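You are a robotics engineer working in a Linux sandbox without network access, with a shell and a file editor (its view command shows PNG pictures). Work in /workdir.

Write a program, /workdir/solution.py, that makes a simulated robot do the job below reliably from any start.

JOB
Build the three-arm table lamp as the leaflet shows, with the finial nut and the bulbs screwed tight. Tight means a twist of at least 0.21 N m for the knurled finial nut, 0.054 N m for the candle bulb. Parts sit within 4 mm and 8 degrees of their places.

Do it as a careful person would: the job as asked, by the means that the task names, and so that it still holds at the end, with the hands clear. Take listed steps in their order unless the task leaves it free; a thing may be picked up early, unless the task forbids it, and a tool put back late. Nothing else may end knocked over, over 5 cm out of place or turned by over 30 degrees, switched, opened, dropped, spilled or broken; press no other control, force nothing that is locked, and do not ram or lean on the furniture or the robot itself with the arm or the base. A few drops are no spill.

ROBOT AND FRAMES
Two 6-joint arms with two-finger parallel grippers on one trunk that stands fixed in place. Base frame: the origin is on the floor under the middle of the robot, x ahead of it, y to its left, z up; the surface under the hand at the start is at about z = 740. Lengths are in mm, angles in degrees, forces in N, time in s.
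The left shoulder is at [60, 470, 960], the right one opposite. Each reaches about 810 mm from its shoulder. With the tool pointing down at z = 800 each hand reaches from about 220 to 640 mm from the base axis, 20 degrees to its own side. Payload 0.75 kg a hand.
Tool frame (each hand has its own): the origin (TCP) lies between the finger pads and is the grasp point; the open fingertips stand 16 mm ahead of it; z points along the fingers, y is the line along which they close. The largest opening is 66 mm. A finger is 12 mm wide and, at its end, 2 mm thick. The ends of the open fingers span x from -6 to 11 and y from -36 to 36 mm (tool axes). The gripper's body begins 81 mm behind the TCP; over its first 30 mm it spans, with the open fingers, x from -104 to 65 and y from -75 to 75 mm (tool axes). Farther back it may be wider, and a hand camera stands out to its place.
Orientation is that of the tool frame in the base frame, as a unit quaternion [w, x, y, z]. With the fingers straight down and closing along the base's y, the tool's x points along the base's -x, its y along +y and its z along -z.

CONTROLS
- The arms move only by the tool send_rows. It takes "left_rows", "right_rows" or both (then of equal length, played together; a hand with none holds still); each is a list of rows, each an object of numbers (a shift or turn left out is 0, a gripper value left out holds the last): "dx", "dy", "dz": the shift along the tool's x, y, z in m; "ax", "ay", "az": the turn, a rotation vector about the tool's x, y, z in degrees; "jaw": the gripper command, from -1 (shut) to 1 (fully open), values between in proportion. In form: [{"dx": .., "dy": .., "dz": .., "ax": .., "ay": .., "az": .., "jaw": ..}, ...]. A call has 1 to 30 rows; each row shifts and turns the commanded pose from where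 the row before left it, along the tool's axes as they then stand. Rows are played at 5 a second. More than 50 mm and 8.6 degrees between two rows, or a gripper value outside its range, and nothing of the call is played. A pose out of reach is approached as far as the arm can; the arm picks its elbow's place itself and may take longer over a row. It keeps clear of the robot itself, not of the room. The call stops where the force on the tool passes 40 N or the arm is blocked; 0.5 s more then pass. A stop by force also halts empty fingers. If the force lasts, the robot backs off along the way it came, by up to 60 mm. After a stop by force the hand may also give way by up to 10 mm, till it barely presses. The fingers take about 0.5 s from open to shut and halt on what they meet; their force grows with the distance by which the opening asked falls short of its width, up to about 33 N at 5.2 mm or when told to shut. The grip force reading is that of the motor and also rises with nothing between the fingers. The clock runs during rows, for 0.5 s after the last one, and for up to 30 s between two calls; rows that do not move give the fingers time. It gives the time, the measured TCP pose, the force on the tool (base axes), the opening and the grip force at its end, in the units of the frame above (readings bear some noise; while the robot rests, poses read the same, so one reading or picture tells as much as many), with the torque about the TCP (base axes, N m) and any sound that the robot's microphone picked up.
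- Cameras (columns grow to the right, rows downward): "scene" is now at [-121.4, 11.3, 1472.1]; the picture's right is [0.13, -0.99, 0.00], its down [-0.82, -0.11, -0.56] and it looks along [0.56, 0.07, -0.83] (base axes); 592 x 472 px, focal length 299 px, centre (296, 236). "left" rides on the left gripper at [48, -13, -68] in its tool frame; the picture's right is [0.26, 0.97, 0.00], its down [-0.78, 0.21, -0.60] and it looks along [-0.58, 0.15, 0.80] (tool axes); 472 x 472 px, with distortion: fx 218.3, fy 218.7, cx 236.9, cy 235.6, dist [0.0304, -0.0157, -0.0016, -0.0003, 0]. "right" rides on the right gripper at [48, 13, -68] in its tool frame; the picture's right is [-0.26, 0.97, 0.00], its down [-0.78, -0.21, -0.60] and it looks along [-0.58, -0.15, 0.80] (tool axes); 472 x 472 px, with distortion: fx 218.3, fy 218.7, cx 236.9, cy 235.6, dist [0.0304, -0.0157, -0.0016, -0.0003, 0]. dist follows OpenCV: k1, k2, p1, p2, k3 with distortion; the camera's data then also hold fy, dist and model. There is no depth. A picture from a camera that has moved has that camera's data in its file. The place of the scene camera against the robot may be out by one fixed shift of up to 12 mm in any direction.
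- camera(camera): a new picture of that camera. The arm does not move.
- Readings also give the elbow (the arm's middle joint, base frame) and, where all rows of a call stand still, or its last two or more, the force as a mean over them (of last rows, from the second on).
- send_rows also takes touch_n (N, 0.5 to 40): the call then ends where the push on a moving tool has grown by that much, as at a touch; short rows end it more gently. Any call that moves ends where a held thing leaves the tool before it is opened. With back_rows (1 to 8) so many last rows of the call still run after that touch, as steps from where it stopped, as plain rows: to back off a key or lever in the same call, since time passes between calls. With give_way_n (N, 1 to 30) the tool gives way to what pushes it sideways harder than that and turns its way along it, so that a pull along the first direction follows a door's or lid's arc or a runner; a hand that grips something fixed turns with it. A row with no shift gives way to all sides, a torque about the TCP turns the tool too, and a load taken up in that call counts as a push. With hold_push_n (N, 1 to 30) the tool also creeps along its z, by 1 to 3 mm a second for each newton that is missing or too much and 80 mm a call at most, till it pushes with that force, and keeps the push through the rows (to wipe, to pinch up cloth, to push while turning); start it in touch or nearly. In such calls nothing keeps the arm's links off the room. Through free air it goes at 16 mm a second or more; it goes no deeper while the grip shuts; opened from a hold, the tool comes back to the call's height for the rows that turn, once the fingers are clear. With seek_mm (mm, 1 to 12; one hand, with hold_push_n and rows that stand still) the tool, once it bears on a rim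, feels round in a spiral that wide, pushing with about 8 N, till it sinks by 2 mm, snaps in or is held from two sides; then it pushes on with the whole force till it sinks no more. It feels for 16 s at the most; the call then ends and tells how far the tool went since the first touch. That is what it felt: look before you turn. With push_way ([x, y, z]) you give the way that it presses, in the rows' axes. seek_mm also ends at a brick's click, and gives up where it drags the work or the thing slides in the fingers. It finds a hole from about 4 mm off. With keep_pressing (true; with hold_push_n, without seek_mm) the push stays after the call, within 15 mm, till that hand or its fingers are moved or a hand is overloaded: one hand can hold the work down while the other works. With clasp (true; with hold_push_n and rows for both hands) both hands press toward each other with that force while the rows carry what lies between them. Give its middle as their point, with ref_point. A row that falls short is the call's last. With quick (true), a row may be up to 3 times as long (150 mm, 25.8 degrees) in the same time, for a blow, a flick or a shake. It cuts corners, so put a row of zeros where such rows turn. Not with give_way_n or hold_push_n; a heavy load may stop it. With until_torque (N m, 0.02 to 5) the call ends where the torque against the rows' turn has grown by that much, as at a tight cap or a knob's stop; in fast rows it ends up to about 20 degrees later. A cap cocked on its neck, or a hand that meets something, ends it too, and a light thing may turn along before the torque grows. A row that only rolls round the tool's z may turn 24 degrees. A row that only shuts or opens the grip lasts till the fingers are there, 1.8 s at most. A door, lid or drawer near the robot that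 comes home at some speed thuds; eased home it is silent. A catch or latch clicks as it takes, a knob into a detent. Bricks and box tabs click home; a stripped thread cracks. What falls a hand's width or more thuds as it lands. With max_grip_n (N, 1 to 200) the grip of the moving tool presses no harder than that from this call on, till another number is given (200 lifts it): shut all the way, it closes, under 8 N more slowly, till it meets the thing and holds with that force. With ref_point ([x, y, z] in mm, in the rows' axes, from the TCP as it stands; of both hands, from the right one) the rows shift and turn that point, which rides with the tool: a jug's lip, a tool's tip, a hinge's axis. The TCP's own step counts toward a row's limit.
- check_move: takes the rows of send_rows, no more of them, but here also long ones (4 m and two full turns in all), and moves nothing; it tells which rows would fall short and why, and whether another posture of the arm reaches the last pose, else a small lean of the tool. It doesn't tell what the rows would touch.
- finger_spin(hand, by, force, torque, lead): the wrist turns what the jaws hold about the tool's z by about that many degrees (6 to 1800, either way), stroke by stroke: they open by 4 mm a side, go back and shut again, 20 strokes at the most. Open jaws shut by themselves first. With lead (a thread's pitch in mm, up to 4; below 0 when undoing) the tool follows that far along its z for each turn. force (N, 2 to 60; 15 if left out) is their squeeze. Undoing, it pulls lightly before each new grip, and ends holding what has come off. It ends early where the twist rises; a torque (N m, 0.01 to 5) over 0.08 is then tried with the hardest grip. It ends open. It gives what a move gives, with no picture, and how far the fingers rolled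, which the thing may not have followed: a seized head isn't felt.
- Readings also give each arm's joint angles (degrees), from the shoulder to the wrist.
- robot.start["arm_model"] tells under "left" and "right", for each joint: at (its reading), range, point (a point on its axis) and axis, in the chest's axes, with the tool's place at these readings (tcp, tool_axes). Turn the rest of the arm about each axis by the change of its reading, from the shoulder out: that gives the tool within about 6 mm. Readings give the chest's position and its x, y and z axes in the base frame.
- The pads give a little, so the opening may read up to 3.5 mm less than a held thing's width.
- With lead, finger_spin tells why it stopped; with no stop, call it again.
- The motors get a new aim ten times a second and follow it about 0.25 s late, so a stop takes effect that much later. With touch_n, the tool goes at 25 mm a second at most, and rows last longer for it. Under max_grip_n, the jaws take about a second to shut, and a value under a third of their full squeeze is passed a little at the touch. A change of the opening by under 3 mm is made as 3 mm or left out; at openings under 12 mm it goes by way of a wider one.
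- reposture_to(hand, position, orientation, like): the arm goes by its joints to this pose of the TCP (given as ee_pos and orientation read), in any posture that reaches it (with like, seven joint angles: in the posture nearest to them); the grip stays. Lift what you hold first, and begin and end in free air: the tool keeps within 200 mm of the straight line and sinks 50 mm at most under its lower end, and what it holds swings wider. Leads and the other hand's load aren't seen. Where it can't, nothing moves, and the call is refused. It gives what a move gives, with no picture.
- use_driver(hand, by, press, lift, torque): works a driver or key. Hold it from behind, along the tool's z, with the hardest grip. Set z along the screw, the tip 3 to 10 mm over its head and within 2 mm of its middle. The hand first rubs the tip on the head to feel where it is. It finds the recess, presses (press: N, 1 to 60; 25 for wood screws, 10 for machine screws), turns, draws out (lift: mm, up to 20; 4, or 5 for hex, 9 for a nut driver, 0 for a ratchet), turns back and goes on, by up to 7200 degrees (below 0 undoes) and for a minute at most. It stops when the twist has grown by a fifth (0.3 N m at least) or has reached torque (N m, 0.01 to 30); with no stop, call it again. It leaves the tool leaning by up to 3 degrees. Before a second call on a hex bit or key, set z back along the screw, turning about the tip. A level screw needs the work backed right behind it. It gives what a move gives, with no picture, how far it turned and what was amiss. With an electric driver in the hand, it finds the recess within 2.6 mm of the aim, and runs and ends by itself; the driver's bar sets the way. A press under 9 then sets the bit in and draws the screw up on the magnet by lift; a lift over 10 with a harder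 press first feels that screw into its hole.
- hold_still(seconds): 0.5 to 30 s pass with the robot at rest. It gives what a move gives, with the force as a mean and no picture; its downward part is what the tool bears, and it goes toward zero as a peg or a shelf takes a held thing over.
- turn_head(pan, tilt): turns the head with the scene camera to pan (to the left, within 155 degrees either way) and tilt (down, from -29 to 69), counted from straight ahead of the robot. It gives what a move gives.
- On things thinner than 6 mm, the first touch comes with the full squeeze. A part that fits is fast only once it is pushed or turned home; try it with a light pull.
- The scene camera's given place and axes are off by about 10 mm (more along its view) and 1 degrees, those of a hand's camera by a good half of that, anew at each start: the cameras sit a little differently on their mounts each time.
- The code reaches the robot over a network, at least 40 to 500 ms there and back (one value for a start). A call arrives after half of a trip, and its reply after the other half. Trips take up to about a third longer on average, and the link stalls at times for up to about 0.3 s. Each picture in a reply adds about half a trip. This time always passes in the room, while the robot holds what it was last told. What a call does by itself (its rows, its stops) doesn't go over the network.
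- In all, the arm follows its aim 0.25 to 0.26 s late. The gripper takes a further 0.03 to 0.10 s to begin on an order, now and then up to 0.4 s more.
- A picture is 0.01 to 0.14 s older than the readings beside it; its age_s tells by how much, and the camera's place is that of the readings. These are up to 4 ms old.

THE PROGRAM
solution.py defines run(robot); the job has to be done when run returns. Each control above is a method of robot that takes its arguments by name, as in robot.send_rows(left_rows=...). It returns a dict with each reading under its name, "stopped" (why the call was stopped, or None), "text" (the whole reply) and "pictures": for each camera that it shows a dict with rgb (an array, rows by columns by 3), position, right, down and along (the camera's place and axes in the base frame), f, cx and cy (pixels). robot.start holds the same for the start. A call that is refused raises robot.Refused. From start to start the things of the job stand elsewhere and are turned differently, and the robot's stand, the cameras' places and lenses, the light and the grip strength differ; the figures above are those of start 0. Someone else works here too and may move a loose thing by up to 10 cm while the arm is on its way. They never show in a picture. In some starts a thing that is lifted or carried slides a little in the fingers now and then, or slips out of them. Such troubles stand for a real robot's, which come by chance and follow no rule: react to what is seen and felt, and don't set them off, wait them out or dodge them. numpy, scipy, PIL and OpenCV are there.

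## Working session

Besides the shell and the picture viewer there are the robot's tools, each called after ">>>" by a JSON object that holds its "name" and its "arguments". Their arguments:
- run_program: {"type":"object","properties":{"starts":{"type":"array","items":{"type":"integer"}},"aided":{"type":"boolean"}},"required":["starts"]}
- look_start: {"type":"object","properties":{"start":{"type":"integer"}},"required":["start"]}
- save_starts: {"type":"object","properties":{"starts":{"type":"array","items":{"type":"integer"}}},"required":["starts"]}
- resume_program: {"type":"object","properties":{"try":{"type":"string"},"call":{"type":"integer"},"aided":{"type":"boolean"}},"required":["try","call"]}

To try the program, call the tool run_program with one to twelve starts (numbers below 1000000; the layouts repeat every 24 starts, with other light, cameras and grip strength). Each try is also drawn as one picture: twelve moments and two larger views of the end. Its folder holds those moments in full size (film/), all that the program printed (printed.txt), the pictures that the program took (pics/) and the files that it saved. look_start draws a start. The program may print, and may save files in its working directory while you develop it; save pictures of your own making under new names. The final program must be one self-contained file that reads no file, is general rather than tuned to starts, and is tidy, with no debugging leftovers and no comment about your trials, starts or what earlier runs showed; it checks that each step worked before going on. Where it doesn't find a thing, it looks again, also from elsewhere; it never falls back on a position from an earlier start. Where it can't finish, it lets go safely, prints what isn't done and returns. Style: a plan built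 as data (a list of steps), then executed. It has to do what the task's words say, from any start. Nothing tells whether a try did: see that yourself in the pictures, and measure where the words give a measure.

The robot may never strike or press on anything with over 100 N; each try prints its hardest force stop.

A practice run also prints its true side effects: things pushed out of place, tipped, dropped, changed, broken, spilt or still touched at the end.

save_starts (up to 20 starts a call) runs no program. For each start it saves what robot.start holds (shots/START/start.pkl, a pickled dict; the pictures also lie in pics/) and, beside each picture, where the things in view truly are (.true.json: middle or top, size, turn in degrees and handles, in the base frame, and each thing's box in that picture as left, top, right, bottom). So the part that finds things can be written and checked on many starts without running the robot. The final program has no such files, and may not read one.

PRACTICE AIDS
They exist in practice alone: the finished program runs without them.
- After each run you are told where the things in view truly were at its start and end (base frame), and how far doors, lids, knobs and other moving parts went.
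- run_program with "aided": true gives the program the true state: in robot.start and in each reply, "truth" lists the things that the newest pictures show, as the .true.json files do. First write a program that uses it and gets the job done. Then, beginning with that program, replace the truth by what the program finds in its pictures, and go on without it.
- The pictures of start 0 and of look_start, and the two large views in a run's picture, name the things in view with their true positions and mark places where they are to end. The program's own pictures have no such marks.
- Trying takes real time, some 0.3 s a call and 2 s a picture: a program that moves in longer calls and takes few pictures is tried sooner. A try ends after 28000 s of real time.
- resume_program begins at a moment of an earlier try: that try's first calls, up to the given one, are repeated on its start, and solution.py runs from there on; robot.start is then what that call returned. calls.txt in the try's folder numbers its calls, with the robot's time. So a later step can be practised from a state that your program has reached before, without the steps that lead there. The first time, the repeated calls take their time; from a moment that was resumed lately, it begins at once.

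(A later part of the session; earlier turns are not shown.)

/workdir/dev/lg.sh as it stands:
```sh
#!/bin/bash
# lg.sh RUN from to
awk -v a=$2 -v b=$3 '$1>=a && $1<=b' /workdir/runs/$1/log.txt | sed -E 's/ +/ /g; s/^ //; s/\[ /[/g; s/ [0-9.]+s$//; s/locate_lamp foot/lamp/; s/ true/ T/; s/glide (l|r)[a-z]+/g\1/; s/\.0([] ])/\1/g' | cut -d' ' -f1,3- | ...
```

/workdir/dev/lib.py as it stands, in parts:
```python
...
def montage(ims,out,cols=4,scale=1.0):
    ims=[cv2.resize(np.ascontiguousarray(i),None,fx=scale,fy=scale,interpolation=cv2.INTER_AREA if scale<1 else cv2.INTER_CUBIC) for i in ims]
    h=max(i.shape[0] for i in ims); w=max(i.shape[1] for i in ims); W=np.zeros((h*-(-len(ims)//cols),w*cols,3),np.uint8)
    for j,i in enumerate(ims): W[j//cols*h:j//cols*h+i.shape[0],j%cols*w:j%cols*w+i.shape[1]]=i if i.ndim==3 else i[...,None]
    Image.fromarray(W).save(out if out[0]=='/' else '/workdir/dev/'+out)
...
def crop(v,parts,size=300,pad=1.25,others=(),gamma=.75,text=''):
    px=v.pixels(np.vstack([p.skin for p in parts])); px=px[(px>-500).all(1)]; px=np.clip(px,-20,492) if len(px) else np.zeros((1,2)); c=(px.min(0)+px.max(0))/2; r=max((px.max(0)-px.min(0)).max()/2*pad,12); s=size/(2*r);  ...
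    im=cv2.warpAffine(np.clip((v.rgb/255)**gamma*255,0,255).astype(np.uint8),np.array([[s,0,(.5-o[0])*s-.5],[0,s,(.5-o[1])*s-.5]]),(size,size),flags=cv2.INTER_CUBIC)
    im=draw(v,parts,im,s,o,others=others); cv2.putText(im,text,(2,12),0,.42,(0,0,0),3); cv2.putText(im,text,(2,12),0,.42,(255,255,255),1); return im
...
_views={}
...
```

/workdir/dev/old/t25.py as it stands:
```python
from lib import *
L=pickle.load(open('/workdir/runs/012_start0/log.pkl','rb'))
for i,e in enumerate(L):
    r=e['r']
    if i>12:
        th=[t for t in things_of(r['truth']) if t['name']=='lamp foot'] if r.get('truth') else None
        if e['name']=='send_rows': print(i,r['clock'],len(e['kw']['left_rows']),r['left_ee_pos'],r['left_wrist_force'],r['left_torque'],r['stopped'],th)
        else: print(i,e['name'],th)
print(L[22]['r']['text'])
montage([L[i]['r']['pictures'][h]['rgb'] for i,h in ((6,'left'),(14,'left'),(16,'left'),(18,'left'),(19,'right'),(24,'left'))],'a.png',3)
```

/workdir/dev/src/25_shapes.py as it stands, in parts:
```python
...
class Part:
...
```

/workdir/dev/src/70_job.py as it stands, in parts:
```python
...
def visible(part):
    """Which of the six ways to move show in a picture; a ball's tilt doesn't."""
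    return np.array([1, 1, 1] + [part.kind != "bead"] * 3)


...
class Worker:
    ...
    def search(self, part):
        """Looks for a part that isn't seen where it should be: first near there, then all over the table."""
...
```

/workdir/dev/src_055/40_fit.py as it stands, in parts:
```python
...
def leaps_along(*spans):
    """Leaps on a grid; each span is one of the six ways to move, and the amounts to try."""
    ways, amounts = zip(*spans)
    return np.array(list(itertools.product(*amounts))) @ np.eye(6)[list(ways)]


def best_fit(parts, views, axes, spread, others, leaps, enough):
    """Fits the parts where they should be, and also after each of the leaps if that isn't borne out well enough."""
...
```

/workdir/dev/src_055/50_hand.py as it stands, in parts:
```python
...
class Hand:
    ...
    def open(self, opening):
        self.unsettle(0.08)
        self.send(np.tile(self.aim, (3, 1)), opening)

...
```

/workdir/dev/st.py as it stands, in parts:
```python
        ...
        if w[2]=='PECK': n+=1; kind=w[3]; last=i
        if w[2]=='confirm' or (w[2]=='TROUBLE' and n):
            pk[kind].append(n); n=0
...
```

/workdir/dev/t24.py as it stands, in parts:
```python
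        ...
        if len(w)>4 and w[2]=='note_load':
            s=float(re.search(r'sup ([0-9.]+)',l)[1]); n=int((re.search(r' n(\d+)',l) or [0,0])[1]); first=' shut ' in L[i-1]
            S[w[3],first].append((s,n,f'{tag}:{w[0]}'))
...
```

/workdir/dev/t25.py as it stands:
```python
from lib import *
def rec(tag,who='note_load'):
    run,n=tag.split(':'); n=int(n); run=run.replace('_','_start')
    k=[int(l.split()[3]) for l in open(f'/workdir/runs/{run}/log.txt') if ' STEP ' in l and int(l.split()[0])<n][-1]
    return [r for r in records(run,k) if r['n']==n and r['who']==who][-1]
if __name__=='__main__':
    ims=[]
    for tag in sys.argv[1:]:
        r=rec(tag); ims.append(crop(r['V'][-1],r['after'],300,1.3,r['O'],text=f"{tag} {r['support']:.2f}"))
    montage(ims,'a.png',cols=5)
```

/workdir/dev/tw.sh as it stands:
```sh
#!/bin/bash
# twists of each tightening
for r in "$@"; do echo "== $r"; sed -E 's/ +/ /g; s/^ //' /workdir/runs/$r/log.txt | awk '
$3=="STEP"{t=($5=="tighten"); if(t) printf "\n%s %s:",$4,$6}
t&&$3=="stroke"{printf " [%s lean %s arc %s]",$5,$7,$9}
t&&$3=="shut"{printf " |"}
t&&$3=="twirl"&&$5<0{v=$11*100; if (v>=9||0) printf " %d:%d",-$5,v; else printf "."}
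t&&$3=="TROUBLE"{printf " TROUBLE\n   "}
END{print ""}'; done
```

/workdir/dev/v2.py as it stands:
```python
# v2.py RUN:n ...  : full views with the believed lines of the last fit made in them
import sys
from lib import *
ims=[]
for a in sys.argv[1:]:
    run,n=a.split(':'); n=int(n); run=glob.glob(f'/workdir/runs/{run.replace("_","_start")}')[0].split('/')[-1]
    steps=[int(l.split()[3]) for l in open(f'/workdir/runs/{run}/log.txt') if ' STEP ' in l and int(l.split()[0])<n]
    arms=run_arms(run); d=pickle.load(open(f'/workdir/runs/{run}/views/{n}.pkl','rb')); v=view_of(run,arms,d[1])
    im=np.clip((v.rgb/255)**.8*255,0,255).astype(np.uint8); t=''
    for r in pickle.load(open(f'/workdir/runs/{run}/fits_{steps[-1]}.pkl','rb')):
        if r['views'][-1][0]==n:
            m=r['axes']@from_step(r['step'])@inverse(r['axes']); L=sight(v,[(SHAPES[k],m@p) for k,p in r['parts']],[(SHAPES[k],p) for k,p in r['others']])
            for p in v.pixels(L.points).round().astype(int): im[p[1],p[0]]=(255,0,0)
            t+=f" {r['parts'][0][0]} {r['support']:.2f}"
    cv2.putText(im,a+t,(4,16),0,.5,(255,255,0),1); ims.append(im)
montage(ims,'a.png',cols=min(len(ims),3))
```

```bash
cd /workdir/dev; python3 v2.py 056_38:238 056_38:241 056_38:281 056_38:358 056_38:355 056_38:278; ./lg.sh 056_start38 293 340 | grep -E "lamp|plan|TROU|swing"; ./lg.sh 056_start38 385 420 | grep -E "lamp|plan|TROU|swing|PECK"
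```

```text
293 find_lamp foot [-0.8 -0.4 1 -0 0 -0.1] sup 0.58/0.65 n1523 T [387 -127 829] tilt 0 err [-0.8 -0.1 1]
293 find_lamp foot [-0.8 -0.4 1 -0 0 -0.1] sup 0.58/0.65 n1523 T [387 -127 829] tilt 0 err [-0.8 -0.1 1]
293 find_lamp foot [-146.4 147.3 0.9 0 0 0] sup 0.06/0.06 n1425 T [387 -127 829] tilt 0 err [-146.4 147.6 0.9]
293 find_lamp foot [7.2 -85.9 0.8 -0 -0 -0.1] sup 0.04/0.03 n1478 T [387 -127 829] tilt 0 err [7.2 -85.6 0.8]
293 plan hub held [293.8 462.9 1070.4] -> [386.2 -127.1 852] left lean 38 camera up cost 14 [0 66]
294 swing right 1 [303 -470.6 1078.9] [0 -22 109 0 94 -1] miss [-1.3 -1.2 -3.5]
295 swing left 1 [336.8 -73.9 958.6] [59 32 70 19 45 142] miss [-4.3 -0.1 -4.1]
296 lamp [0.7 0.2 -0.5 -0 0.2 0] sup 0.65/0.65 n110 T [387 -127 829] tilt 0 err [-0.3 0.1 -0.5]
299 lamp [0.1 -0.6 -0.3 -0 0.2 0] sup 0.15/0.52 n361 T [387 -127 829] tilt 0 err [-0.1 -0.6 -0.3]
299 TROUBLE the lamp isn't where it was
301 swing left 1 [297.3 463.5 1078.8] [-1 -23 109 2 93 -1] miss [-1 -2.8 -3.7]
302 swing right 1 [383.6 -156.9 1065.7] [34 6 87 25 72 117] miss [-3.4 2 0.3]
304 swing right 1 [275.5 -192 1041.1] [52 -2 96 -1 86 20] miss [1.5 0.2 2.1]
306 swing right 1 [385.7 -256.5 1037.2] [33 6 87 -1 88 -58] miss [-1.3 0.9 -1.8]
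308 swing right 1 [289.5 -71 1049.3] [77 25 68 -44 100 -78] miss [0.2 -0.5 3]
310 swing right 1 [501.4 -191.8 1038.1] [32 39 35 -1 106 -119] miss [1.4 0.3 -0.9]
311 find_lamp foot [-0.6 -0 0.8 -0 0 -0.1] sup 0.58/0.67 n1521 T [387 -127 829] tilt 0 err [-0.6 0.1 0.8]
311 find_lamp foot [-0.6 -0 0.8 -0 0 -0.1] sup 0.58/0.67 n1521 T [387 -127 829] tilt 0 err [-0.6 0.1 0.8]
311 find_lamp foot [-147.9 145.5 0.7 -0 0 -0] sup 0.06/0.06 n1425 T [387 -127 829] tilt 0 err [-147.9 145.6 0.7]
311 plan hub held [294.6 462.2 1067] -> [425 270 749] left lean 38 camera up cost 2 [0 66]
312 swing right 1 [302.7 -469.3 1077.4] [-1 -22 109 1 93 -1] miss [-1.7 0 -5]
314 swing left 1 [417.4 263.6 803.1] [45 23 126 -83 30 -54] miss [1.6 -4.5 1.4]
322 plan hub loose [426.7 269.5 761.6] -> [386.4 -126.9 851.8] left lean 38 camera up cost 16 [66 66]
323 swing left 1 [397.1 233.8 823.7] [53 31 103 -46 62 -51] miss [0.8 0.4 2.9]
333 plan hub held [426.5 270.1 805.1] -> [386.4 -126.9 851.8] left lean 36 camera up cost 13 [0 66]
334 swing left 1 [336 -75.5 958.9] [69 32 70 -22 45 -147] miss [-0.3 1.6 -4.3]
335 lamp [0.6 0.3 -0.1 -0.1 0.3 0] sup 0.81/0.81 n64 T [387 -127 829] tilt 0 err [-0.3 0.2 -0.1]
338 lamp [0.2 -1.6 -0.7 -0.2 0.1 -0] sup 0.12/0.12 n448 T [387 -127 829] tilt 0 err [0.1 -1.5 -0.7]
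338 TROUBLE the lamp isn't where it was
394 plan hub held [426.7 265.4 806.2] -> [386.1 -126.8 851.8] left lean 38 camera down cost 20 [0 66]
396 swing left 3 [343.8 -143.3 959.7] [63 49 39 13 57 -27] miss [2.2 2.5 -7]
397 lamp [0.6 0.5 -0.2 -0 0.2 0] sup 0.57/0.57 n152 T [387 -127 829] tilt 0 err [-0.5 0.7 -0.2]
400 lamp [0.2 -0.2 -0.2 0.1 0.2 0] sup 0.56/0.55 n288 T [387 -127 829] tilt 0 err [-0.4 0.6 -0.2]
402 lamp [-0.2 0 -0.2 -0 0.2 0] sup 0.57/0.58 n269 T [387 -127 829] tilt 0 err [-0.5 0.5 -0.2]
405 PECK hub [0 0] [-0.3 0.4 2.2] False
410 PECK hub [0.2 -1] [0.5 -0.4 -5.7] True
418 lamp [0.3 0 -0.7 -0.4 0.2 -0.2] sup 0.51/0.51 n476 T [387 -127 829] tilt 0 err [-0.1 0.3 -0.7]
418 plan arm loose [478 -262 801] -> [374.2 -139.3 877.3] right lean 0 camera down cost 6 [27 27]
419 swing left 1 [298.4 463.7 1078.3] [0 -22 109 1 94 0] miss [0.1 -2.5 -4.2]
420 swing right 1 [474.7 -210.1 880.8] [32 31 80 0 69 -61] miss [-3.3 5.5 3]
```

View /workdir/dev/a.png

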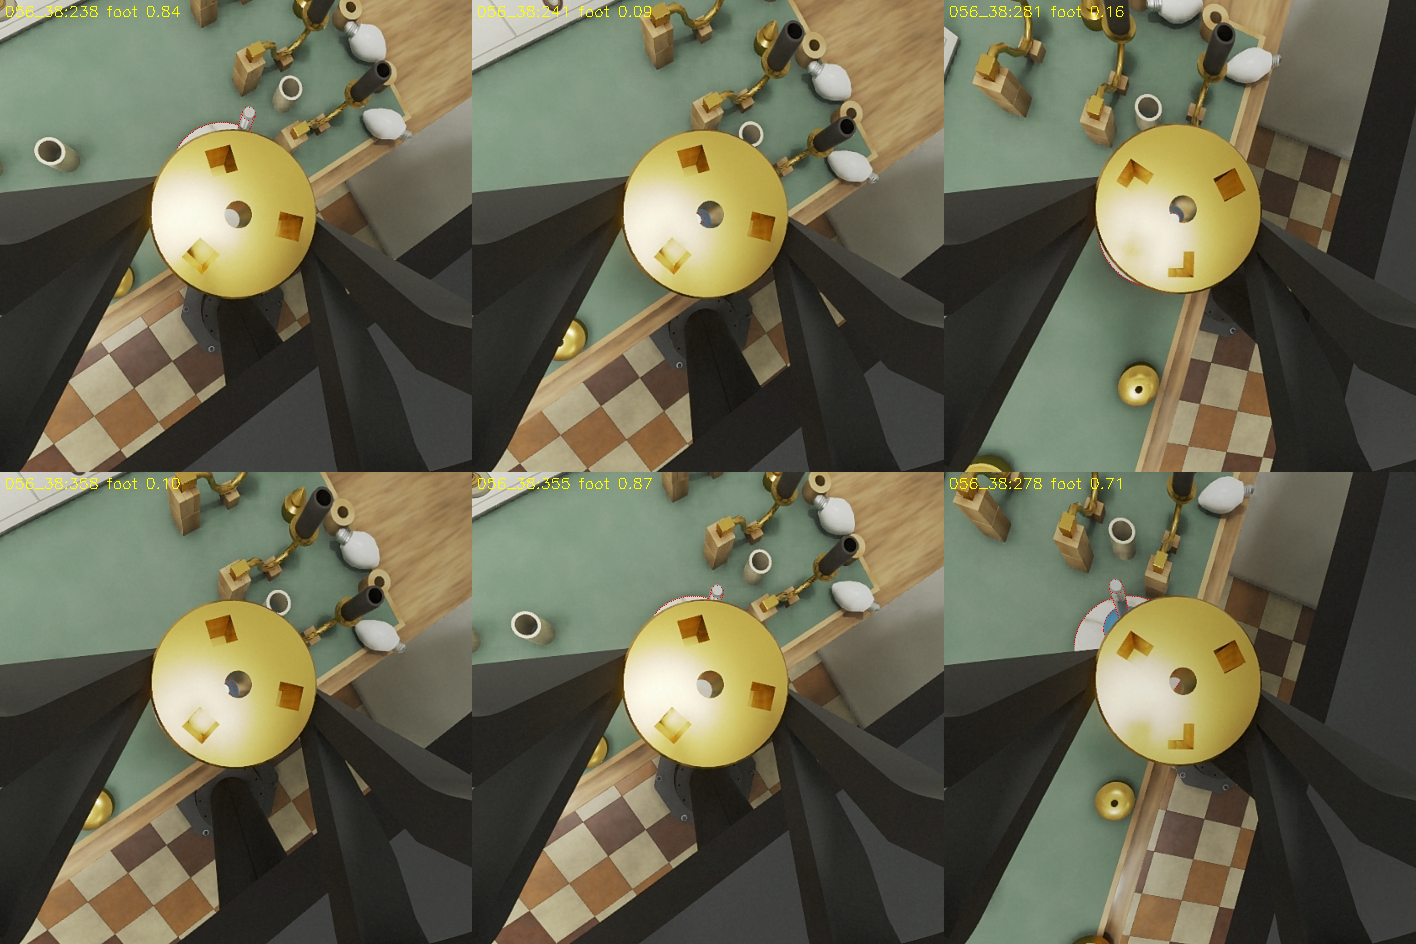

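```bash
cd /workdir/dev; sed -i "s/'confirm'/'find_on_seat'/g" st.py; python3 st.py 056 | cut -c1-200; grep -n "TROUBLE" ../runs/056_start39/log.txt; awk '/STEP 25/,/STEP 26/' ../runs/056_start39/log.txt | grep -E "PECK|plan|note_load|examine|find_on|TROUBLE" | sed -E 's/ +/ /g' | cut -c1-130
```

```text
stem pecks [(1, 9), (2, 2), (3, 1)] home [-1.3 -0.7  0.1  0.4  0.5  0.5] conf [0.25 0.28 0.34]
bead pecks [(1, 6), (2, 3), (4, 1), (5, 1), (12, 1)] home [-0.6 -0.4  0.4  2.7  2.9  3. ] conf [0.48 0.56 0.62]
hub pecks [(1, 8), (2, 2), (3, 1), (4, 1)] home [-1.2  0.   0.3  0.4  0.9  1.2] conf [0.44 0.47 0.64]
arm pecks [(1, 32), (2, 4)] home [-1.6 -0.6  0.5  1.8  2.3  4. ] conf [0.28 0.34 0.44]
cover pecks [(1, 11), (3, 1)] home [-1.3 -0.7  0.3  0.8  1.   1.1] conf [0.35 0.49 0.55]
nut pecks [(1, 12)] home  conf [0.21 0.35 0.39]
pan pecks [(1, 29), (2, 6), (4, 1)] home [-2.   0.   0.8  1.8  2.   2.2] conf [0.44 0.54 0.67]
sleeve pecks [(1, 34), (2, 1), (3, 1)] home [-1.7 -1.  -0.3  0.3  0.7  1.2] conf [0.41 0.57 0.7 ]
bulb pecks [(0, 14), (1, 35), (8, 1)] home [-3.1 -2.8 -1.8  1.1  1.1  1.1] conf [0.07 0.07 0.4 ]
shade pecks [(1, 28), (2, 2), (3, 1), (18, 1)] home [-0.9 -0.6  0.5  2.   4.7  7.8] conf [0.28 0.35 0.42]
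056_32 401 1.5 -3.5 [ -3.5  -5.  -16.6] twist -0.00 caught
056_33 370 0.9 -5.3 [ -0.4   1.2 -17.1] twist 0.02 caught
056_34 445 0.8 1.5 [ -0.3   0.9 -13.4] twist -0.01 caught
056_35 485 0.6 -2.0 [ -4.3  -4.1 -16.6] twist 0.05 caught
056_36 358 1.2 -5.4 [ -2.6  -3.8 -16.4] twist 0.00 caught
056_37 439 0.7 0.1 [ -4.1  -4.6 -17.4] twist 0.03 caught
056_38 557 1.0 -7.4 [ -1.7  -1.5 -15.4] twist 0.02 caught
056_39 392 0.9 -0.5 [ -2.1   3.2 -16.4] twist -0.00 caught
056_40 486 1.3 -0.4 [ -4.6  -6.  -17.9] twist 0.05 caught
056_41 424 3.8 -2.2 [ -7.6 -10.3 -15.8] twist 0.02 caught
056_42 407 1.0 -1.0 [ -4.9   8.  -17.1] twist 0.05 caught
056_43 414 1.2 -0.5 [  1.5   0.7 -13.7] twist 0.05 caught
['056_36:647 14', '056_41:830 14', '056_42:175 17']
1524:1258   2645 TROUBLE the shade won't go on
1022 2212 plan shade loose [516.2 487.2 774.2] -> [384.3 -58.0 892.7] left lean 30 camera up cost 4 [66.0 66.0]
1032 2232 note_load shade [ 0.2 -1.2 0.1 -0.4 -0.1 -0.1] sup 0.54/0.54 n187 true [375.0 467.0 774.0] tilt 0 relerr [139.8 25.6 0.2
1034 2235 plan shade held [516.4 485.0 818.7] -> [384.3 -58.0 892.7] left lean 30 camera up cost 1 [ 0.0 66.0]
1046 2263 PECK shade [0.0 0.0] [-0.7 0.7 -7.4] True
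1059 2287 PECK shade [ 0.5 -0.5] [ 1.1 -1.0 -3.3] False
1065 2298 PECK shade [-1.5 -1.8] [-1.4 -1.4 -7.6] True
1082 2326 PECK shade [1.8 1.8] [ 1.9 1.4 -9.2] True
1094 2348 PECK shade [1.0 2.8] [ 2.2 3.0 -5.3] True
1107 2372 PECK shade [-2.5 -2.5] [-2.5 -2.8 -6.3] True
1123 2400 PECK shade [-0.8 1.2] [-0.8 1.3 -7.4] True
1134 2420 PECK shade [-3.5 -0.2] [-3.5 -0.4 -6.5] True
1148 2447 PECK shade [ 0.5 -2.8] [-0.3 -2.7 -6.4] True
1163 2472 PECK shade [3.5 0.5] [ 2.9 0.4 -1.0] False
1170 2485 PECK shade [0.0 4.0] [-0.4 4.2 -8.1] True
1176 2494 examine shade [-0.1 -0.0 -0.2 0.7 -5.9 0.4] sup 0.95/0.95 n269 true [423.0 364.0 783.0] tilt 0 relerr [ -42.5 -412.9 152
1176 2494 note_load shade [ 0.0 -0.0 0.0 -0.0 -0.1 -0.0] sup 0.46/0.46 n159 true [423.0 364.0 783.0] tilt 0 relerr [ -42.5 -412.9 
1183 2509 PECK shade [5.5 3.0] [ 6.3 2.6 -4.6] True
1196 2531 PECK shade [-3.0 -6.0] [-4.0 -6.4 -5.6] True
1208 2554 PECK shade [3.5 6.0] [ 3.6 6.7 -8.3] True
1219 2574 PECK shade [-6.0 -3.0] [-6.2 -3.9 -6.7] True
1233 2598 PECK shade [-1.0 -6.0] [-0.8 -4.8 -5.5] True
1246 2622 PECK shade [ 1.8 -1.5] [ 1.8 -1.0 -1.6] False
1253 2634 PECK shade [4.0 3.8] [ 4.9 4.3 -5.5] True
1255 2637 examine shade [ 0.0 0.0 -0.1 -0.0 -4.1 -0.0] sup 0.98/0.98 n190 true [423.0 364.0 783.0] tilt 0 relerr [ -38.4 -410.6 20
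1255 2637 note_load shade [-0.0 -0.0 -0.0 0.0 -0.1 0.0] sup 0.37/0.37 n187 true [423.0 364.0 783.0] tilt 0 relerr [ -38.4 -410.5 2
1257 2641 examine shade [ 0.1 0.0 -0.5 -0.3 -4.2 -0.3] sup 0.94/0.94 n177 true [423.0 364.0 783.0] tilt 0 relerr [ -35.1 -413.8 17
1257 2641 note_load shade [-0.0 -0.0 -0.0 -0.0 -0.1 -0.0] sup 0.38/0.38 n174 true [423.0 364.0 783.0] tilt 0 relerr [ -35.1 -413.7
1258 2645 TROUBLE the shade won't go on
1271 2671 plan shade held [ 315.9 465.8 1069.6] -> [365.0 280.0 749.0] left lean 45 camera up cost 2 [ 0.0 66.0]
1281 2699 plan shade loose [369.2 278.2 784.8] -> [386.2 -57.6 892.9] left lean 31 camera up cost 4 [66.0 66.0]
1291 2718 note_load shade [ 0.1 -0.3 -0.2 0.7 0.3 0.4] sup 0.41/0.41 n183 true [423.0 364.0 783.0] tilt 0 relerr [-58.2 -81.2 -2.2
1293 2722 plan shade held [366.0 277.2 826.2] -> [386.2 -57.6 892.9] left lean 31 camera up cost 1 [ 0.0 66.0]
1305 2745 PECK shade [0.0 0.0] [ 0.1 1.1 -5.1] True
1315 2760 find_on_seat shade [-0.5 1.2 -0.1 -0.4 -0.1 -0.0] sup 0.33/0.33 n185 true [423.0 364.0 783.0] tilt 0 relerr [ -36.5 -415
```

```bash
cd /workdir/dev; cat src/30*; bash tw.sh $(cd ../runs; ls -d 056*) | grep -E "==|nut" | cut -c1-220
```

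```text
# ------------------------------------------------------------------ pictures

class View:
    """A picture from a hand's camera, with the arm's readings at that moment."""

    def __init__(self, arm, picture, joints, opening):
        self.arm, self.joints, self.opening = arm, joints, opening
        self.rgb = np.ascontiguousarray(picture["rgb"], np.uint8)
        self.focal = np.array([picture["f"], picture.get("fy", picture["f"])], float)
        self.centre = np.array([picture["cx"], picture["cy"]], float) - 0.5
        self.distortion = np.array(picture.get("dist", np.zeros(5)), float)
        self.size = np.array(self.rgb.shape[1::-1])
        self.place()

    def place(self):
        self.tool = self.arm.tool(self.joints)
        self.camera = self.arm.camera(self.joints, self.arm.errors)
        self.eye, self.fingers = self.camera[:3, 3], None

    def pixels(self, points):
        """Where points of the room lie in the picture; far outside if they are behind the camera."""
        local = (points - self.eye) @ self.camera[:3, :3]
        x, y = np.moveaxis(local[..., :2] / np.maximum(local[..., 2:], 1e-3), -1, 0)
        k1, k2, p1, p2, _ = self.distortion
        r2 = np.minimum(x * x + y * y, 2.5)
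        scale = 1 + k1 * r2 + k2 * r2 * r2
        bent = np.stack([x * scale + 2 * p1 * x * y + p2 * (r2 + 2 * x * x),
                         y * scale + 2 * p2 * x * y + p1 * (r2 + 2 * y * y)], -1)
        return np.where((local[..., 2:] > 5) & (r2[..., None] < 2.5), bent * self.focal + self.centre, -1e3)

    def slopes(self, pixels):
        """The lines of sight through pixels, as x and y per unit of depth in the camera's frame."""
        matrix = np.array([[self.focal[0], 0, self.centre[0]], [0, self.focal[1], self.centre[1]], [0, 0, 1]])
        return cv2.undistortPoints(np.asarray(pixels, float).reshape(-1, 1, 2), matrix, self.distortion)[:, 0]

    def rays(self, pixels):
        slopes = self.slopes(pixels)
        return unit(np.c_[slopes, np.ones(len(slopes))] @ self.camera[:3, :3].T)

    def hand_distance(self):
        """For every fourth pixel, how far away the hand's own fingers are; infinite where they don't show."""
        if self.fingers is None:
            grid = np.stack(np.meshgrid(*[np.arange(0, size + 3, 4) for size in self.size]), -1)
            rays = self.rays(grid) @ self.tool[:3, :3]
            eye, nearest = carried(inverse(self.tool), self.eye), np.full(len(rays), np.inf)
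            for side, (normals, offsets) in itertools.product((1, -1), FINGER_WALLS):
                mirror = np.array([1, side, 1])
                room = offsets + 0.9 - normals @ (eye * mirror - [0, self.opening / 2, 0])
                speed = (rays * mirror) @ normals.T + 1e-12
                first, last = np.where(speed < 0, room / speed, 0).max(1), np.where(speed > 0, room / speed, 1e3).min(1)
                nearest = np.where(first < last, np.minimum(nearest, first), nearest)
            self.fingers = cv2.erode(nearest.reshape(grid.shape[:2]).astype(np.float32), np.ones((2, 2)), anchor=(0, 0))
        return self.fingers

    def shows(self, pixels, distance=np.inf):
        """Whether something at these pixels, so far away, is in the picture and not behind a finger."""
        inside = ((pixels > 2) & (pixels < self.size - 3)).all(-1)
        cell = np.where(inside[..., None], pixels // 4, 0).astype(int)
        return inside & (self.hand_distance()[cell[..., 1], cell[..., 0]] >= distance)

    def colours(self, pixels):
        """Red, green and blue at a table of pixels."""
        return cv2.remap(self.rgb, pixels.astype(np.float32), None, cv2.INTER_LINEAR) * self.arm.balance


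def ramp(value, zero, one):
    return np.clip((value - zero) / (one - zero), 0, 1)


def stuff_map(rgb):
    """For each colour in a table, how well it fits each kind of stuff."""
    hue, saturation, value = np.moveaxis(cv2.cvtColor(rgb / np.float32(255), cv2.COLOR_RGB2HSV), -1, 0)
    red = (hue + 180) % 360 - 180
    yellow = ramp(hue, 28, 36) * ramp(hue, 80, 66)
    fits = np.zeros((STUFFS,) + hue.shape, np.float32)
    fits[FELT] = ramp(hue, 75, 95) * ramp(hue, 170, 158) * ramp(saturation, 0.07, 0.13)
    fits[BRASS] = yellow * np.maximum(ramp(saturation + (hue - 42) * 0.022, 0.56, 0.7), ramp(value, 0.85, 0.95))
    fits[BRASS] = np.maximum(fits[BRASS], 0.8 * ramp(value, 0.82, 0.92) * ramp(hue, 150, 100))
    fits[BLUE] = ramp(hue, 186, 194) * ramp(hue, 240, 225) * ramp(saturation, 0.15, 0.3)
    fits[PINK] = ramp(red, -50, -35) * ramp(red, 22, 12) * ramp(saturation, 0.08, 0.16) * ramp(value, 0.08, 0.15)
    fits[CLOTH] = ramp(hue, 158, 168) * ramp(hue, 315, 300) * ramp(saturation, 0.15, 0.28)
    fits[WHITE] = ramp(saturation, 0.42, 0.3) * ramp(value, 0.15, 0.28) * np.prod(1 - fits[[FELT, PINK, CLOTH]], 0)
    fits[BLACK] = np.maximum(ramp(value, 0.33, 0.2) * ramp(saturation * value, 0.07, 0.04), ramp(value, 0.2, 0.12))
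    fits[STEEL] = ramp(saturation, 0.45, 0.3) * (1 - 0.7 * fits[FELT])
    fits[WOOD] = ramp(hue, 20, 26) * ramp(hue, 48, 42) * ramp(saturation, 0.25, 0.35) * ramp(saturation, 0.85, 0.72)
    return fits
== 056_start32
12 nut: [right lean 0 arc 280] |...... |...... |...... |...... |.... 1:10. |...... |..... 1:23 | 1:24 1:31 1:22 1:34
== 056_start33
12 nut: [left lean 0 arc 280] |...... |... 1:9.. |...... |...... |...... |...... |.. 1:9 1:9. 1:11 | 1:28 | 1:30 1:13 1:17 1:20 1:15 | 1:31 1:18 1:16 1:26 1:12 | 1:28 1:22 1:15 1:28 1:13 | 1:27 1:20 1:18 1:20 1:17 | 1:27
== 056_start34
12 nut: [left lean 0 arc 280] |...... |...... |...... |...... |...... |...... |..... 1:21 | 1:28 1:33
== 056_start35
12 nut: [right lean 0 arc 280] |...... |...... |...... |...... |...... |...... |..... 1:12 |. 1:21 1:25 1:24 1:13 | 1:28 1:17 1:12 1:26 1:11 | 1:30 1:20 1:12 1:25 1:14 | 1:28 1:24. 1:27 1:17 | 1:27 1:23. 1:27 1:18 | 1:22
== 056_start36
12 nut: [right lean 0 arc 280] |...... |...... |...... |...... |...... |...... |..... 1:26 | 1:33
== 056_start37
12 nut: [right lean 0 arc 280] |...... |...... |...... |...... |...... |...... |..... 1:23 | 1:30 1:40
== 056_start38
12 nut: [right lean 0 arc 280] |...... |...... |...... |...... |...... |...... |..... 1:16 | 1:11 1:25 1:28 1:30 1:16 | 1:33
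== 056_start39
12 nut: [left lean 0 arc 280] |...... |...... |...... |...... |...... |...... |.... 1:9 1:9 | 1:17 | 1:13 1:17 1:19 1:28 1:22 | 1:17 1:27 1:14 1:28 1:19 |. 1:28 1:15 1:24 1:23 | 1:13 1:25 1:21 1:21 1:30 | 1:15 1:21 1:24 
== 056_start40
12 nut: [right lean 0 arc 280] |...... |...... |...... |...... |...... |...... |..... 1:21 | 1:19 1:18 1:17 1:23 1:25 | 1:17 1:31 1:24 1:10 1:34
== 056_start41
12 nut: [right lean 0 arc 280] |...... |...... |...... |...... |...... |...... |.. 1:9.. 1:28 | 1:23 1:32
== 056_start42
12 nut: [left lean 0 arc 280] |...... |...... |...... |...... |...... |...... |...... | 1:23 | 1:35
== 056_start43
12 nut: [right lean 0 arc 280] |.. 1:9 1:9.. |...... |...... |...... |..... 1:10 |...... |..... 1:24 | 1:25 1:21. 1:23 1:16 | 1:21 1:20 1:9 1:20 1:16 | 1:20 1:21. 1:17 1:20 | 1:15 1:25 1:13 1:13 1:19 | 1:10 1:31 1:12 1:1
```

```bash
cd /workdir/dev; ./lg.sh 056_start39 1036 1056 | cut -c1-130;  ./lg.sh 056_start39 1065 1073 | cut -c1-130; ./lg.sh 056_start39 1305 1315 | cut -c1-130; python3 v2.py 056_39:1048 056_39:1050 056_39:1069 056_39:1305 056_39:1307 056_39:1311 2>&1 | tail -1; ls ../runs/056_start39/views | sort -n | awk '$1+0>1044 && $1+0<1072 || $1+0>1300 && $1+0<1316' | tr '\n' ' '
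```

```text
1036 swing left 3 [401.4 -33.5 1055.7] [60 36 42 -16 78 -145] miss [1 0.1 -6.6]
1037 kept shade 0.99 302
1037 lamp [0 0.1 -0.7 0.5 0.1 0.3] sup 0.41/0.41 n602 T [380 47 829] tilt 0 err [1.8 -5.4 0.2]
1037 locate_lamp arm [-0.2 0.3 0.1 0 0 -0.5] sup 0.50/0.50 n145 T [382 -18 883] tilt 0 relerr [-0.6 2.6 1.5]
1038 gl [378.9 -54.8 1057.8] miss [0.8 0.6 0.6] 0.1 F [-5.6 11.4 -5.7] w 55.4
1039 gl [378.2 -55.1 1042.9] miss [0.2 0.3 0.6] 0.3 F [6.9 -13.9 2.7] w 55.4
1040 kept shade 1.02 302
1040 lamp [0.3 -0.6 -4.7 0.2 0.4 -3.1] sup 0.39/0.58 n1191 T [380 47 829] tilt 0 err [7 -6.7 -4.3]
1040 locate_lamp arm [-0.3 0.1 0.1 -0 -0 -0.3] sup 0.39/0.64 n322 T [382 -18 883] tilt 0 relerr [-4.4 2.7 1.5]
1041 gl [377.5 -54.7 1031.1] miss [-0.7 0.7 0.8] 0.2 F [6.2 -12.8 2.7] w 55.4
1042 kept shade 1.02 302
1042 lamp [0.2 -0.3 -4 0.1 0.4 0.2] sup 0.37/0.55 n1204 T [380 47 829] tilt 0 err [7.2 -7.2 -3.9]
1042 locate_lamp arm [-0.3 0.4 0 -0 -0.1 -0.3] sup 0.41/0.71 n312 T [382 -18 883] tilt 0 relerr [-4.2 2.7 1.5]
1043 gl [378 -54.4 1025.8] miss [-0.3 1 -2.6] 0.6 F [-3.3 9.2 -2.7] w 55.4
1044 gl [378 -54.9 1026.5] miss [-0.2 0.5 0.9] 0.3 F [3.5 -8.3 1.6] w 55.4
1045 gl [378.1 -55.2 1022.3] miss [-0.1 0.2 -0.5] 0.2 F [5.3 -11.1 2] w 55.4
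1046 gl [377.7 -55 1018.7] miss [-0.6 0.4 -1.3] 0.4 F [6.7 -14.2 2.4] w 55.4
1046 PECK shade [0 0] [-0.7 0.7 -7.4] True
1047 gl [377.2 -54.7 1003.3] miss [-0.3 -0.1 -0.7] 0.4 F [6.1 -12.3 1.7] w 55.4
1048 kept shade 1.01 302
1049 gl [377.3 -54 960.5] miss [-0.3 0.7 1.4] 0.1 F [1.7 -1.6 2] w 55.4
1050 kept shade 0.94 302
1051 gl [379 -55.7 944.8] miss [1.5 -1 9.2] 0.8 F [0 -0.6 7.6] w 55.4
1052 kept shade 0.90 302
1053 gl [377.8 -54.3 1038.2] miss [0.3 0.4 -0.9] 0.4 F [-6.1 10.3 -5.1] w 55.4
1054 gl [378.1 -55.8 1038.8] miss [-0.6 0.1 -0.3] 0.4 F [-5.7 11 -5.2] w 55.4
1055 gl [378.7 -55.3 1031.5] miss [-0 0.6 0.4] 0.1 F [2.5 -4.5 -0.5] w 55.4
1056 gl [379.1 -56 1029] miss [0.3 -0.1 0.3] 0.2 F [2 -2.3 2.1] w 55.4
1065 gl [376.9 -56.7 1018.4] miss [0.1 0.4 -1.4] 0.3 F [6.5 -13 2.8] w 55.4
1065 PECK shade [-1.5 -1.8] [-1.4 -1.4 -7.6] True
1066 gl [377.6 -56.2 1002.1] miss [0.7 0.6 -2] 0.1 F [6.2 -13 1.7] w 55.4
1067 kept shade 0.91 302
1068 gl [377.4 -56.2 959.1] miss [0.5 0.6 0] 0.2 F [-0.2 -0.8 1.2] w 55.4
1069 kept shade 0.89 302
1070 gl [379.6 -57 944.5] miss [2.7 -0.2 8.9] 1.1 F [0.3 0 9.4] w 55.4
1071 kept shade 0.85 302
1072 gl [376.6 -57.4 1038.8] miss [-0.2 -0.6 -0.2] 0.3 F [-5 11 -5.2] w 55.4
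1073 gl [379.3 -53.8 1037.4] miss [-0.8 -0.1 -1.7] 0.3 F [7.3 -14.2 3.2] w 55.4
1305 gl [385.9 -50.8 1024.2] miss [-0.1 0.8 0.2] 0.4 F [7.9 -10.1 2.1] w 53.6
1305 PECK shade [0 0] [0.1 1.1 -5.1] True
1306 gl [386.8 -50.2 1006.3] miss [0.7 0.3 -1] 0.5 F [9.8 -11.3 1.4] w 53.6
1307 kept shade 0.95 206
1308 gl [387.3 -49.9 965.5] miss [1.1 0.5 3.2] 0.4 F [1.4 -1.4 1.7] w 53.6
1309 kept shade 0.89 206
1310 gl [387.1 -50.8 942.5] miss [1 -0.3 3.7] 0.2 F [2.1 -2.3 4.6] w 53.6
1311 kept shade 0.87 206
1312 gl [387.5 -51.3 942.4] miss [0.2 -0.2 0.1] 0.1 F [3.1 -3.6 3.5] w 53.6
1314 gl [387.3 -25.1 984.7] miss [0.9 0.5 -0.3] 0.2 F [7.7 -9 0.3] w 65.8
1315 lamp [0.8 0.6 -1.7 0.9 -0.3 0.3] sup 0.42/0.42 n1298 T [380 46 829] tilt 0 err [1.7 -4.7 -0.2]
1315 locate_lamp arm [-0.1 0.9 0.2 0 0.5 -0.9] sup 0.36/0.36 n328 T [384 -18 883] tilt 0 relerr [0 1.6 1.3]
1315 find_on_seat shade [-0.5 1.2 -0.1 -0.4 -0.1 -0] sup 0.33/0.33 n185 T [423 364 783] tilt 0 relerr [-36.5 -415.9 142.6]
1315 STEP 26 mount shade 2 cpu 183
1315 plan shade loose [428.2 360.7 782.8] -> [462.7 99.9 890.2] left lean 15 camera up cost 2 [66 66]
FileNotFoundError: [Errno 2] No such file or directory: '/workdir/runs/056_start39/views/1305.pkl'
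1048.pkl 1050.pkl 1052.pkl 1067.pkl 1069.pkl 1071.pkl 1301.pkl 1307.pkl 1309.pkl 1311.pkl 1315.pkl 
```

```bash
cd /workdir/dev; export OPENBLAS_NUM_THREADS=1; cat > t26.py <<'E'
from t25 import *
import re
SLIPS=np.vstack([leaps_along((3,(-7,0,7)),(5,(-7,0,7))),leaps_along((X,range(-16,17,8)),(Z,range(-8,25,8)),(4,range(-28,29,14)))])
ims=[]
for run in sorted(glob.glob('/workdir/runs/05[36]_*')):
    run=run.split('/')[-1]; tags=[]
    for l in open(f'/workdir/runs/{run}/log.txt'):
        w=l.split()
        if len(w)>4 and w[2]=='note_load' and float(re.search(r'sup ([0-9.]+)',l)[1])<.3 and int(re.search(r' n(\d+)',l)[1])>50: tags.append(run.replace('_start','_')+':'+w[0])
    for tag in tags:
        r=rec(tag); p=r['after'][0]; sh=visible(p); t=time.time()
        o=best_fit([p],r['V'],r['axes'],sh*[2.5,.7,2.5,3,5,3],r['O'],np.unique(sh*SLIPS,axis=0),1)
        print(tag,p.kind,f"{r['support']:.2f} -> {o.support:.2f}",o.step.round(1),o.lines,f'{time.time()-t:.1f}s',flush=True)
        if o.support>r['support']+.07: ims.append(crop(r['V'][-1],[Part(p.kind,o.motion@p.pose)],260,1.3,r['O'],text=f"{tag} {r['support']:.2f}>{o.support:.2f}"))
    import lib; lib._views.clear()
montage(ims[:24],'a.png',cols=6)
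E
python3 t26.py
```

```text
053_11:752 bulb 0.29 -> 0.32 [ 0.  -0.1  0.   0.  -2.2 -0.1] 69 1.7s
053_12:129 bead 0.29 -> 0.30 [ 0.  0. -0.  0. -0.  0.] 78 0.3s
053_15:122 bead 0.27 -> 0.31 [ 0.6 -0.4 -0.9 -0.  -0.   0. ] 77 0.3s
053_15:162 bead 0.08 -> 0.11 [ 0.9 -0.2 -0.9  0.   0.  -0. ] 75 0.3s
053_15:164 bead 0.11 -> 0.11 [ 0.1  0.  -0.2  0.   0.  -0. ] 75 0.3s
053_15:179 bead 0.11 -> 0.11 [ 0. -0.  0.  0.  0. -0.] 76 0.3s
053_15:181 bead 0.12 -> 0.11 [ 0.1 -0.2 -0.4  0.  -0.  -0. ] 77 0.3s
053_15:196 bead 0.11 -> 0.17 [ 1.5 -1.2 -2.5  0.   0.  -0. ] 77 0.3s
053_15:198 bead 0.11 -> 0.11 [ 0.  -0.1 -0.1  0.   0.  -0. ] 77 0.3s
053_15:212 bead 0.10 -> 0.16 [ 1.6 -1.4 -2.3 -0.   0.   0. ] 77 0.3s
053_15:214 bead 0.10 -> 0.10 [-0.1  0.1  0.9 -0.   0.   0. ] 75 0.3s
053_15:229 bead 0.11 -> 0.12 [ 0.  -0.1 -0.2  0.   0.  -0. ] 77 0.3s
053_15:232 bead 0.18 -> 0.18 [ 0.1 -0.1 -0.1  0.   0.  -0. ] 77 0.3s
053_15:245 bead 0.28 -> 0.28 [ 0.3 -0.3 -0.6 -0.   0.   0. ] 75 0.3s
053_16:326 arm 0.16 -> 0.19 [ 0.7 -0.1  0.2  0.2 -0.5 -0.1] 54 6.4s
053_16:1031 bulb 0.22 -> 0.21 [-0.3  0.1  0.7  0.3  3.  -0.3] 66 2.0s
053_17:141 bead 0.19 -> 0.21 [-0.1 -0.  -0.5  0.   0.  -0. ] 79 0.5s
053_18:59 stem 0.29 -> 0.29 [-0.1  0.1 -0.  -0.3 -0.6  0.2] 139 2.8s
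053_18:94 stem 0.24 -> 0.24 [ 0.1  0.1 -0.3 -0.1 -0.6  0.1] 138 2.4s
053_18:128 bead 0.17 -> 0.17 [ 0.2 -0.1 -0.3 -0.  -0.   0. ] 71 0.4s
053_18:148 bead 0.23 -> 0.22 [-0.1 -0.   0.1  0.  -0.  -0. ] 72 0.3s
053_18:155 bead 0.18 -> 0.21 [ 0.4 -0.3 -0.3 -0.   0.   0. ] 73 0.3s
053_18:171 bead 0.14 -> 0.18 [ 0.2 -0.2  0.4 -0.   0.   0. ] 73 0.3s
053_22:99 bead 0.27 -> 0.28 [-0.4 -0.1  0.5  0.  -0.  -0. ] 78 0.3s
053_22:120 bead 0.24 -> 0.24 [ 0.5  0.1 -0.7  0.  -0.  -0. ] 67 0.3s
053_27:58 stem 0.28 -> 0.29 [ 0.1 -0.1 -0.1 -0.  -0.1  0. ] 142 2.1s
053_28:112 bead 0.19 -> 0.19 [-0.4 -0.2  0.5 -0.   0.   0. ] 68 0.3s
053_8:58 stem 0.29 -> 0.29 [ 0.   0.  -0.  -0.   0.2  0. ] 133 2.1s
053_8:308 arm 0.29 -> 0.29 [ 1.2  0.  -0.2  0.2 -0.1 -0.1] 99 6.8s
053_8:747 bulb 0.25 -> 0.25 [-0.   0.   0.1  0.  -0.2 -0.2] 80 1.7s
053_8:755 bulb 0.20 -> 0.21 [ 0.   0.   0.1  0.1 -1.5 -0.4] 65 1.8s
056_32:58 stem 0.26 -> 0.26 [-0.5  0.   1.8 -0.2  3.2  0.1] 136 1.9s
056_32:326 arm 0.29 -> 0.37 [-7.5 -0.1  7.2 -0.8 -2.5  0.6] 74 5.3s
056_33:111 bead 0.21 -> 0.31 [-1.   0.3 -0.3  0.  -0.  -0. ] 62 0.4s
056_34:114 bead 0.28 -> 0.29 [ 0.3 -0.1 -0.3  0.  -0.  -0. ] 59 0.5s
056_35:871 bulb 0.29 -> 0.32 [-0.  -0.   0.1  0.  -1.9 -0.5] 68 2.2s
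056_37:100 bead 0.26 -> 0.28 [ 0.8  0.3 -0.9 -0.  -0.   0. ] 75 0.3s
056_37:118 bead 0.21 -> 0.23 [ 0.2  0.1 -0.   0.  -0.   0. ] 66 0.3s
056_37:930 bulb 0.12 -> 0.70 [ 1.  -0.3  2.1  6.8  1.7  9.1] 81 1.7s
056_38:92 bead 0.27 -> 0.31 [ 0.8  0.1 -1.1 -0.  -0.   0. ] 74 0.4s
056_38:112 bead 0.19 -> 0.19 [-0.1 -0.1 -0.3  0.   0.  -0. ] 68 0.3s
056_39:93 bead 0.27 -> 0.28 [-0.  -0.2  0.1 -0.  -0.   0. ] 70 0.3s
056_39:111 bead 0.19 -> 0.19 [-0.1 -0.  -0.   0.  -0.  -0. ] 59 0.3s
056_39:113 bead 0.20 -> 0.20 [ 0. -0. -0.  0. -0. -0.] 58 0.3s
056_40:366 arm 0.29 -> 0.30 [ 0.3  0.1 -0.5 -0.3  0.1 -0.1] 77 6.1s
056_41:92 bead 0.29 -> 0.32 [ 0.5 -0.2 -0.8 -0.  -0.   0. ] 79 0.3s
056_41:113 bead 0.16 -> 0.17 [ 0.2 -0.  -0.1 -0.   0.   0. ] 66 0.3s
056_42:95 bead 0.29 -> 0.31 [ 0.8 -0.1 -0.7  0.   0.   0. ] 75 0.3s
056_42:892 bulb 0.15 -> 0.70 [ 1.4 -0.8  0.7 -6.9 -1.3  7.9] 81 1.8s
056_42:899 bulb 0.11 -> 0.39 [  0.2  -1.5   0.1   7.6 -10.9   7.7] 79 1.9s
056_43:98 stem 0.29 -> 0.29 [-0.  -0.1  0.1  0.1  0.1 -0.1] 143 2.1s
056_43:133 bead 0.29 -> 0.30 [ 0.2  0.  -0.3 -0.  -0.   0. ] 74 0.3s
056_43:149 bead 0.18 -> 0.19 [ 0.2  0.1 -0.1 -0.  -0.   0. ] 62 0.4s
056_43:151 bead 0.17 -> 0.17 [-0. -0.  0.  0.  0. -0.] 64 0.4s
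056_43:313 arm 0.29 -> 0.30 [ 1.   0.1  0.5 -0.3 -1.3 -0.1] 136 6.2s
056_43:1062 shade 0.02 -> 0.59 [ 9.9 -0.  22.4 -0.   2.7  0.4] 206 2.8s
056_43:1065 shade 0.09 -> 0.42 [  3.5   0.1  15.4  -0.1 -11.    0.2] 206 3.3s
056_43:1077 shade 0.13 -> 0.47 [  3.    0.1  17.3  -0.6 -11.1   0.1] 205 3.2s
```

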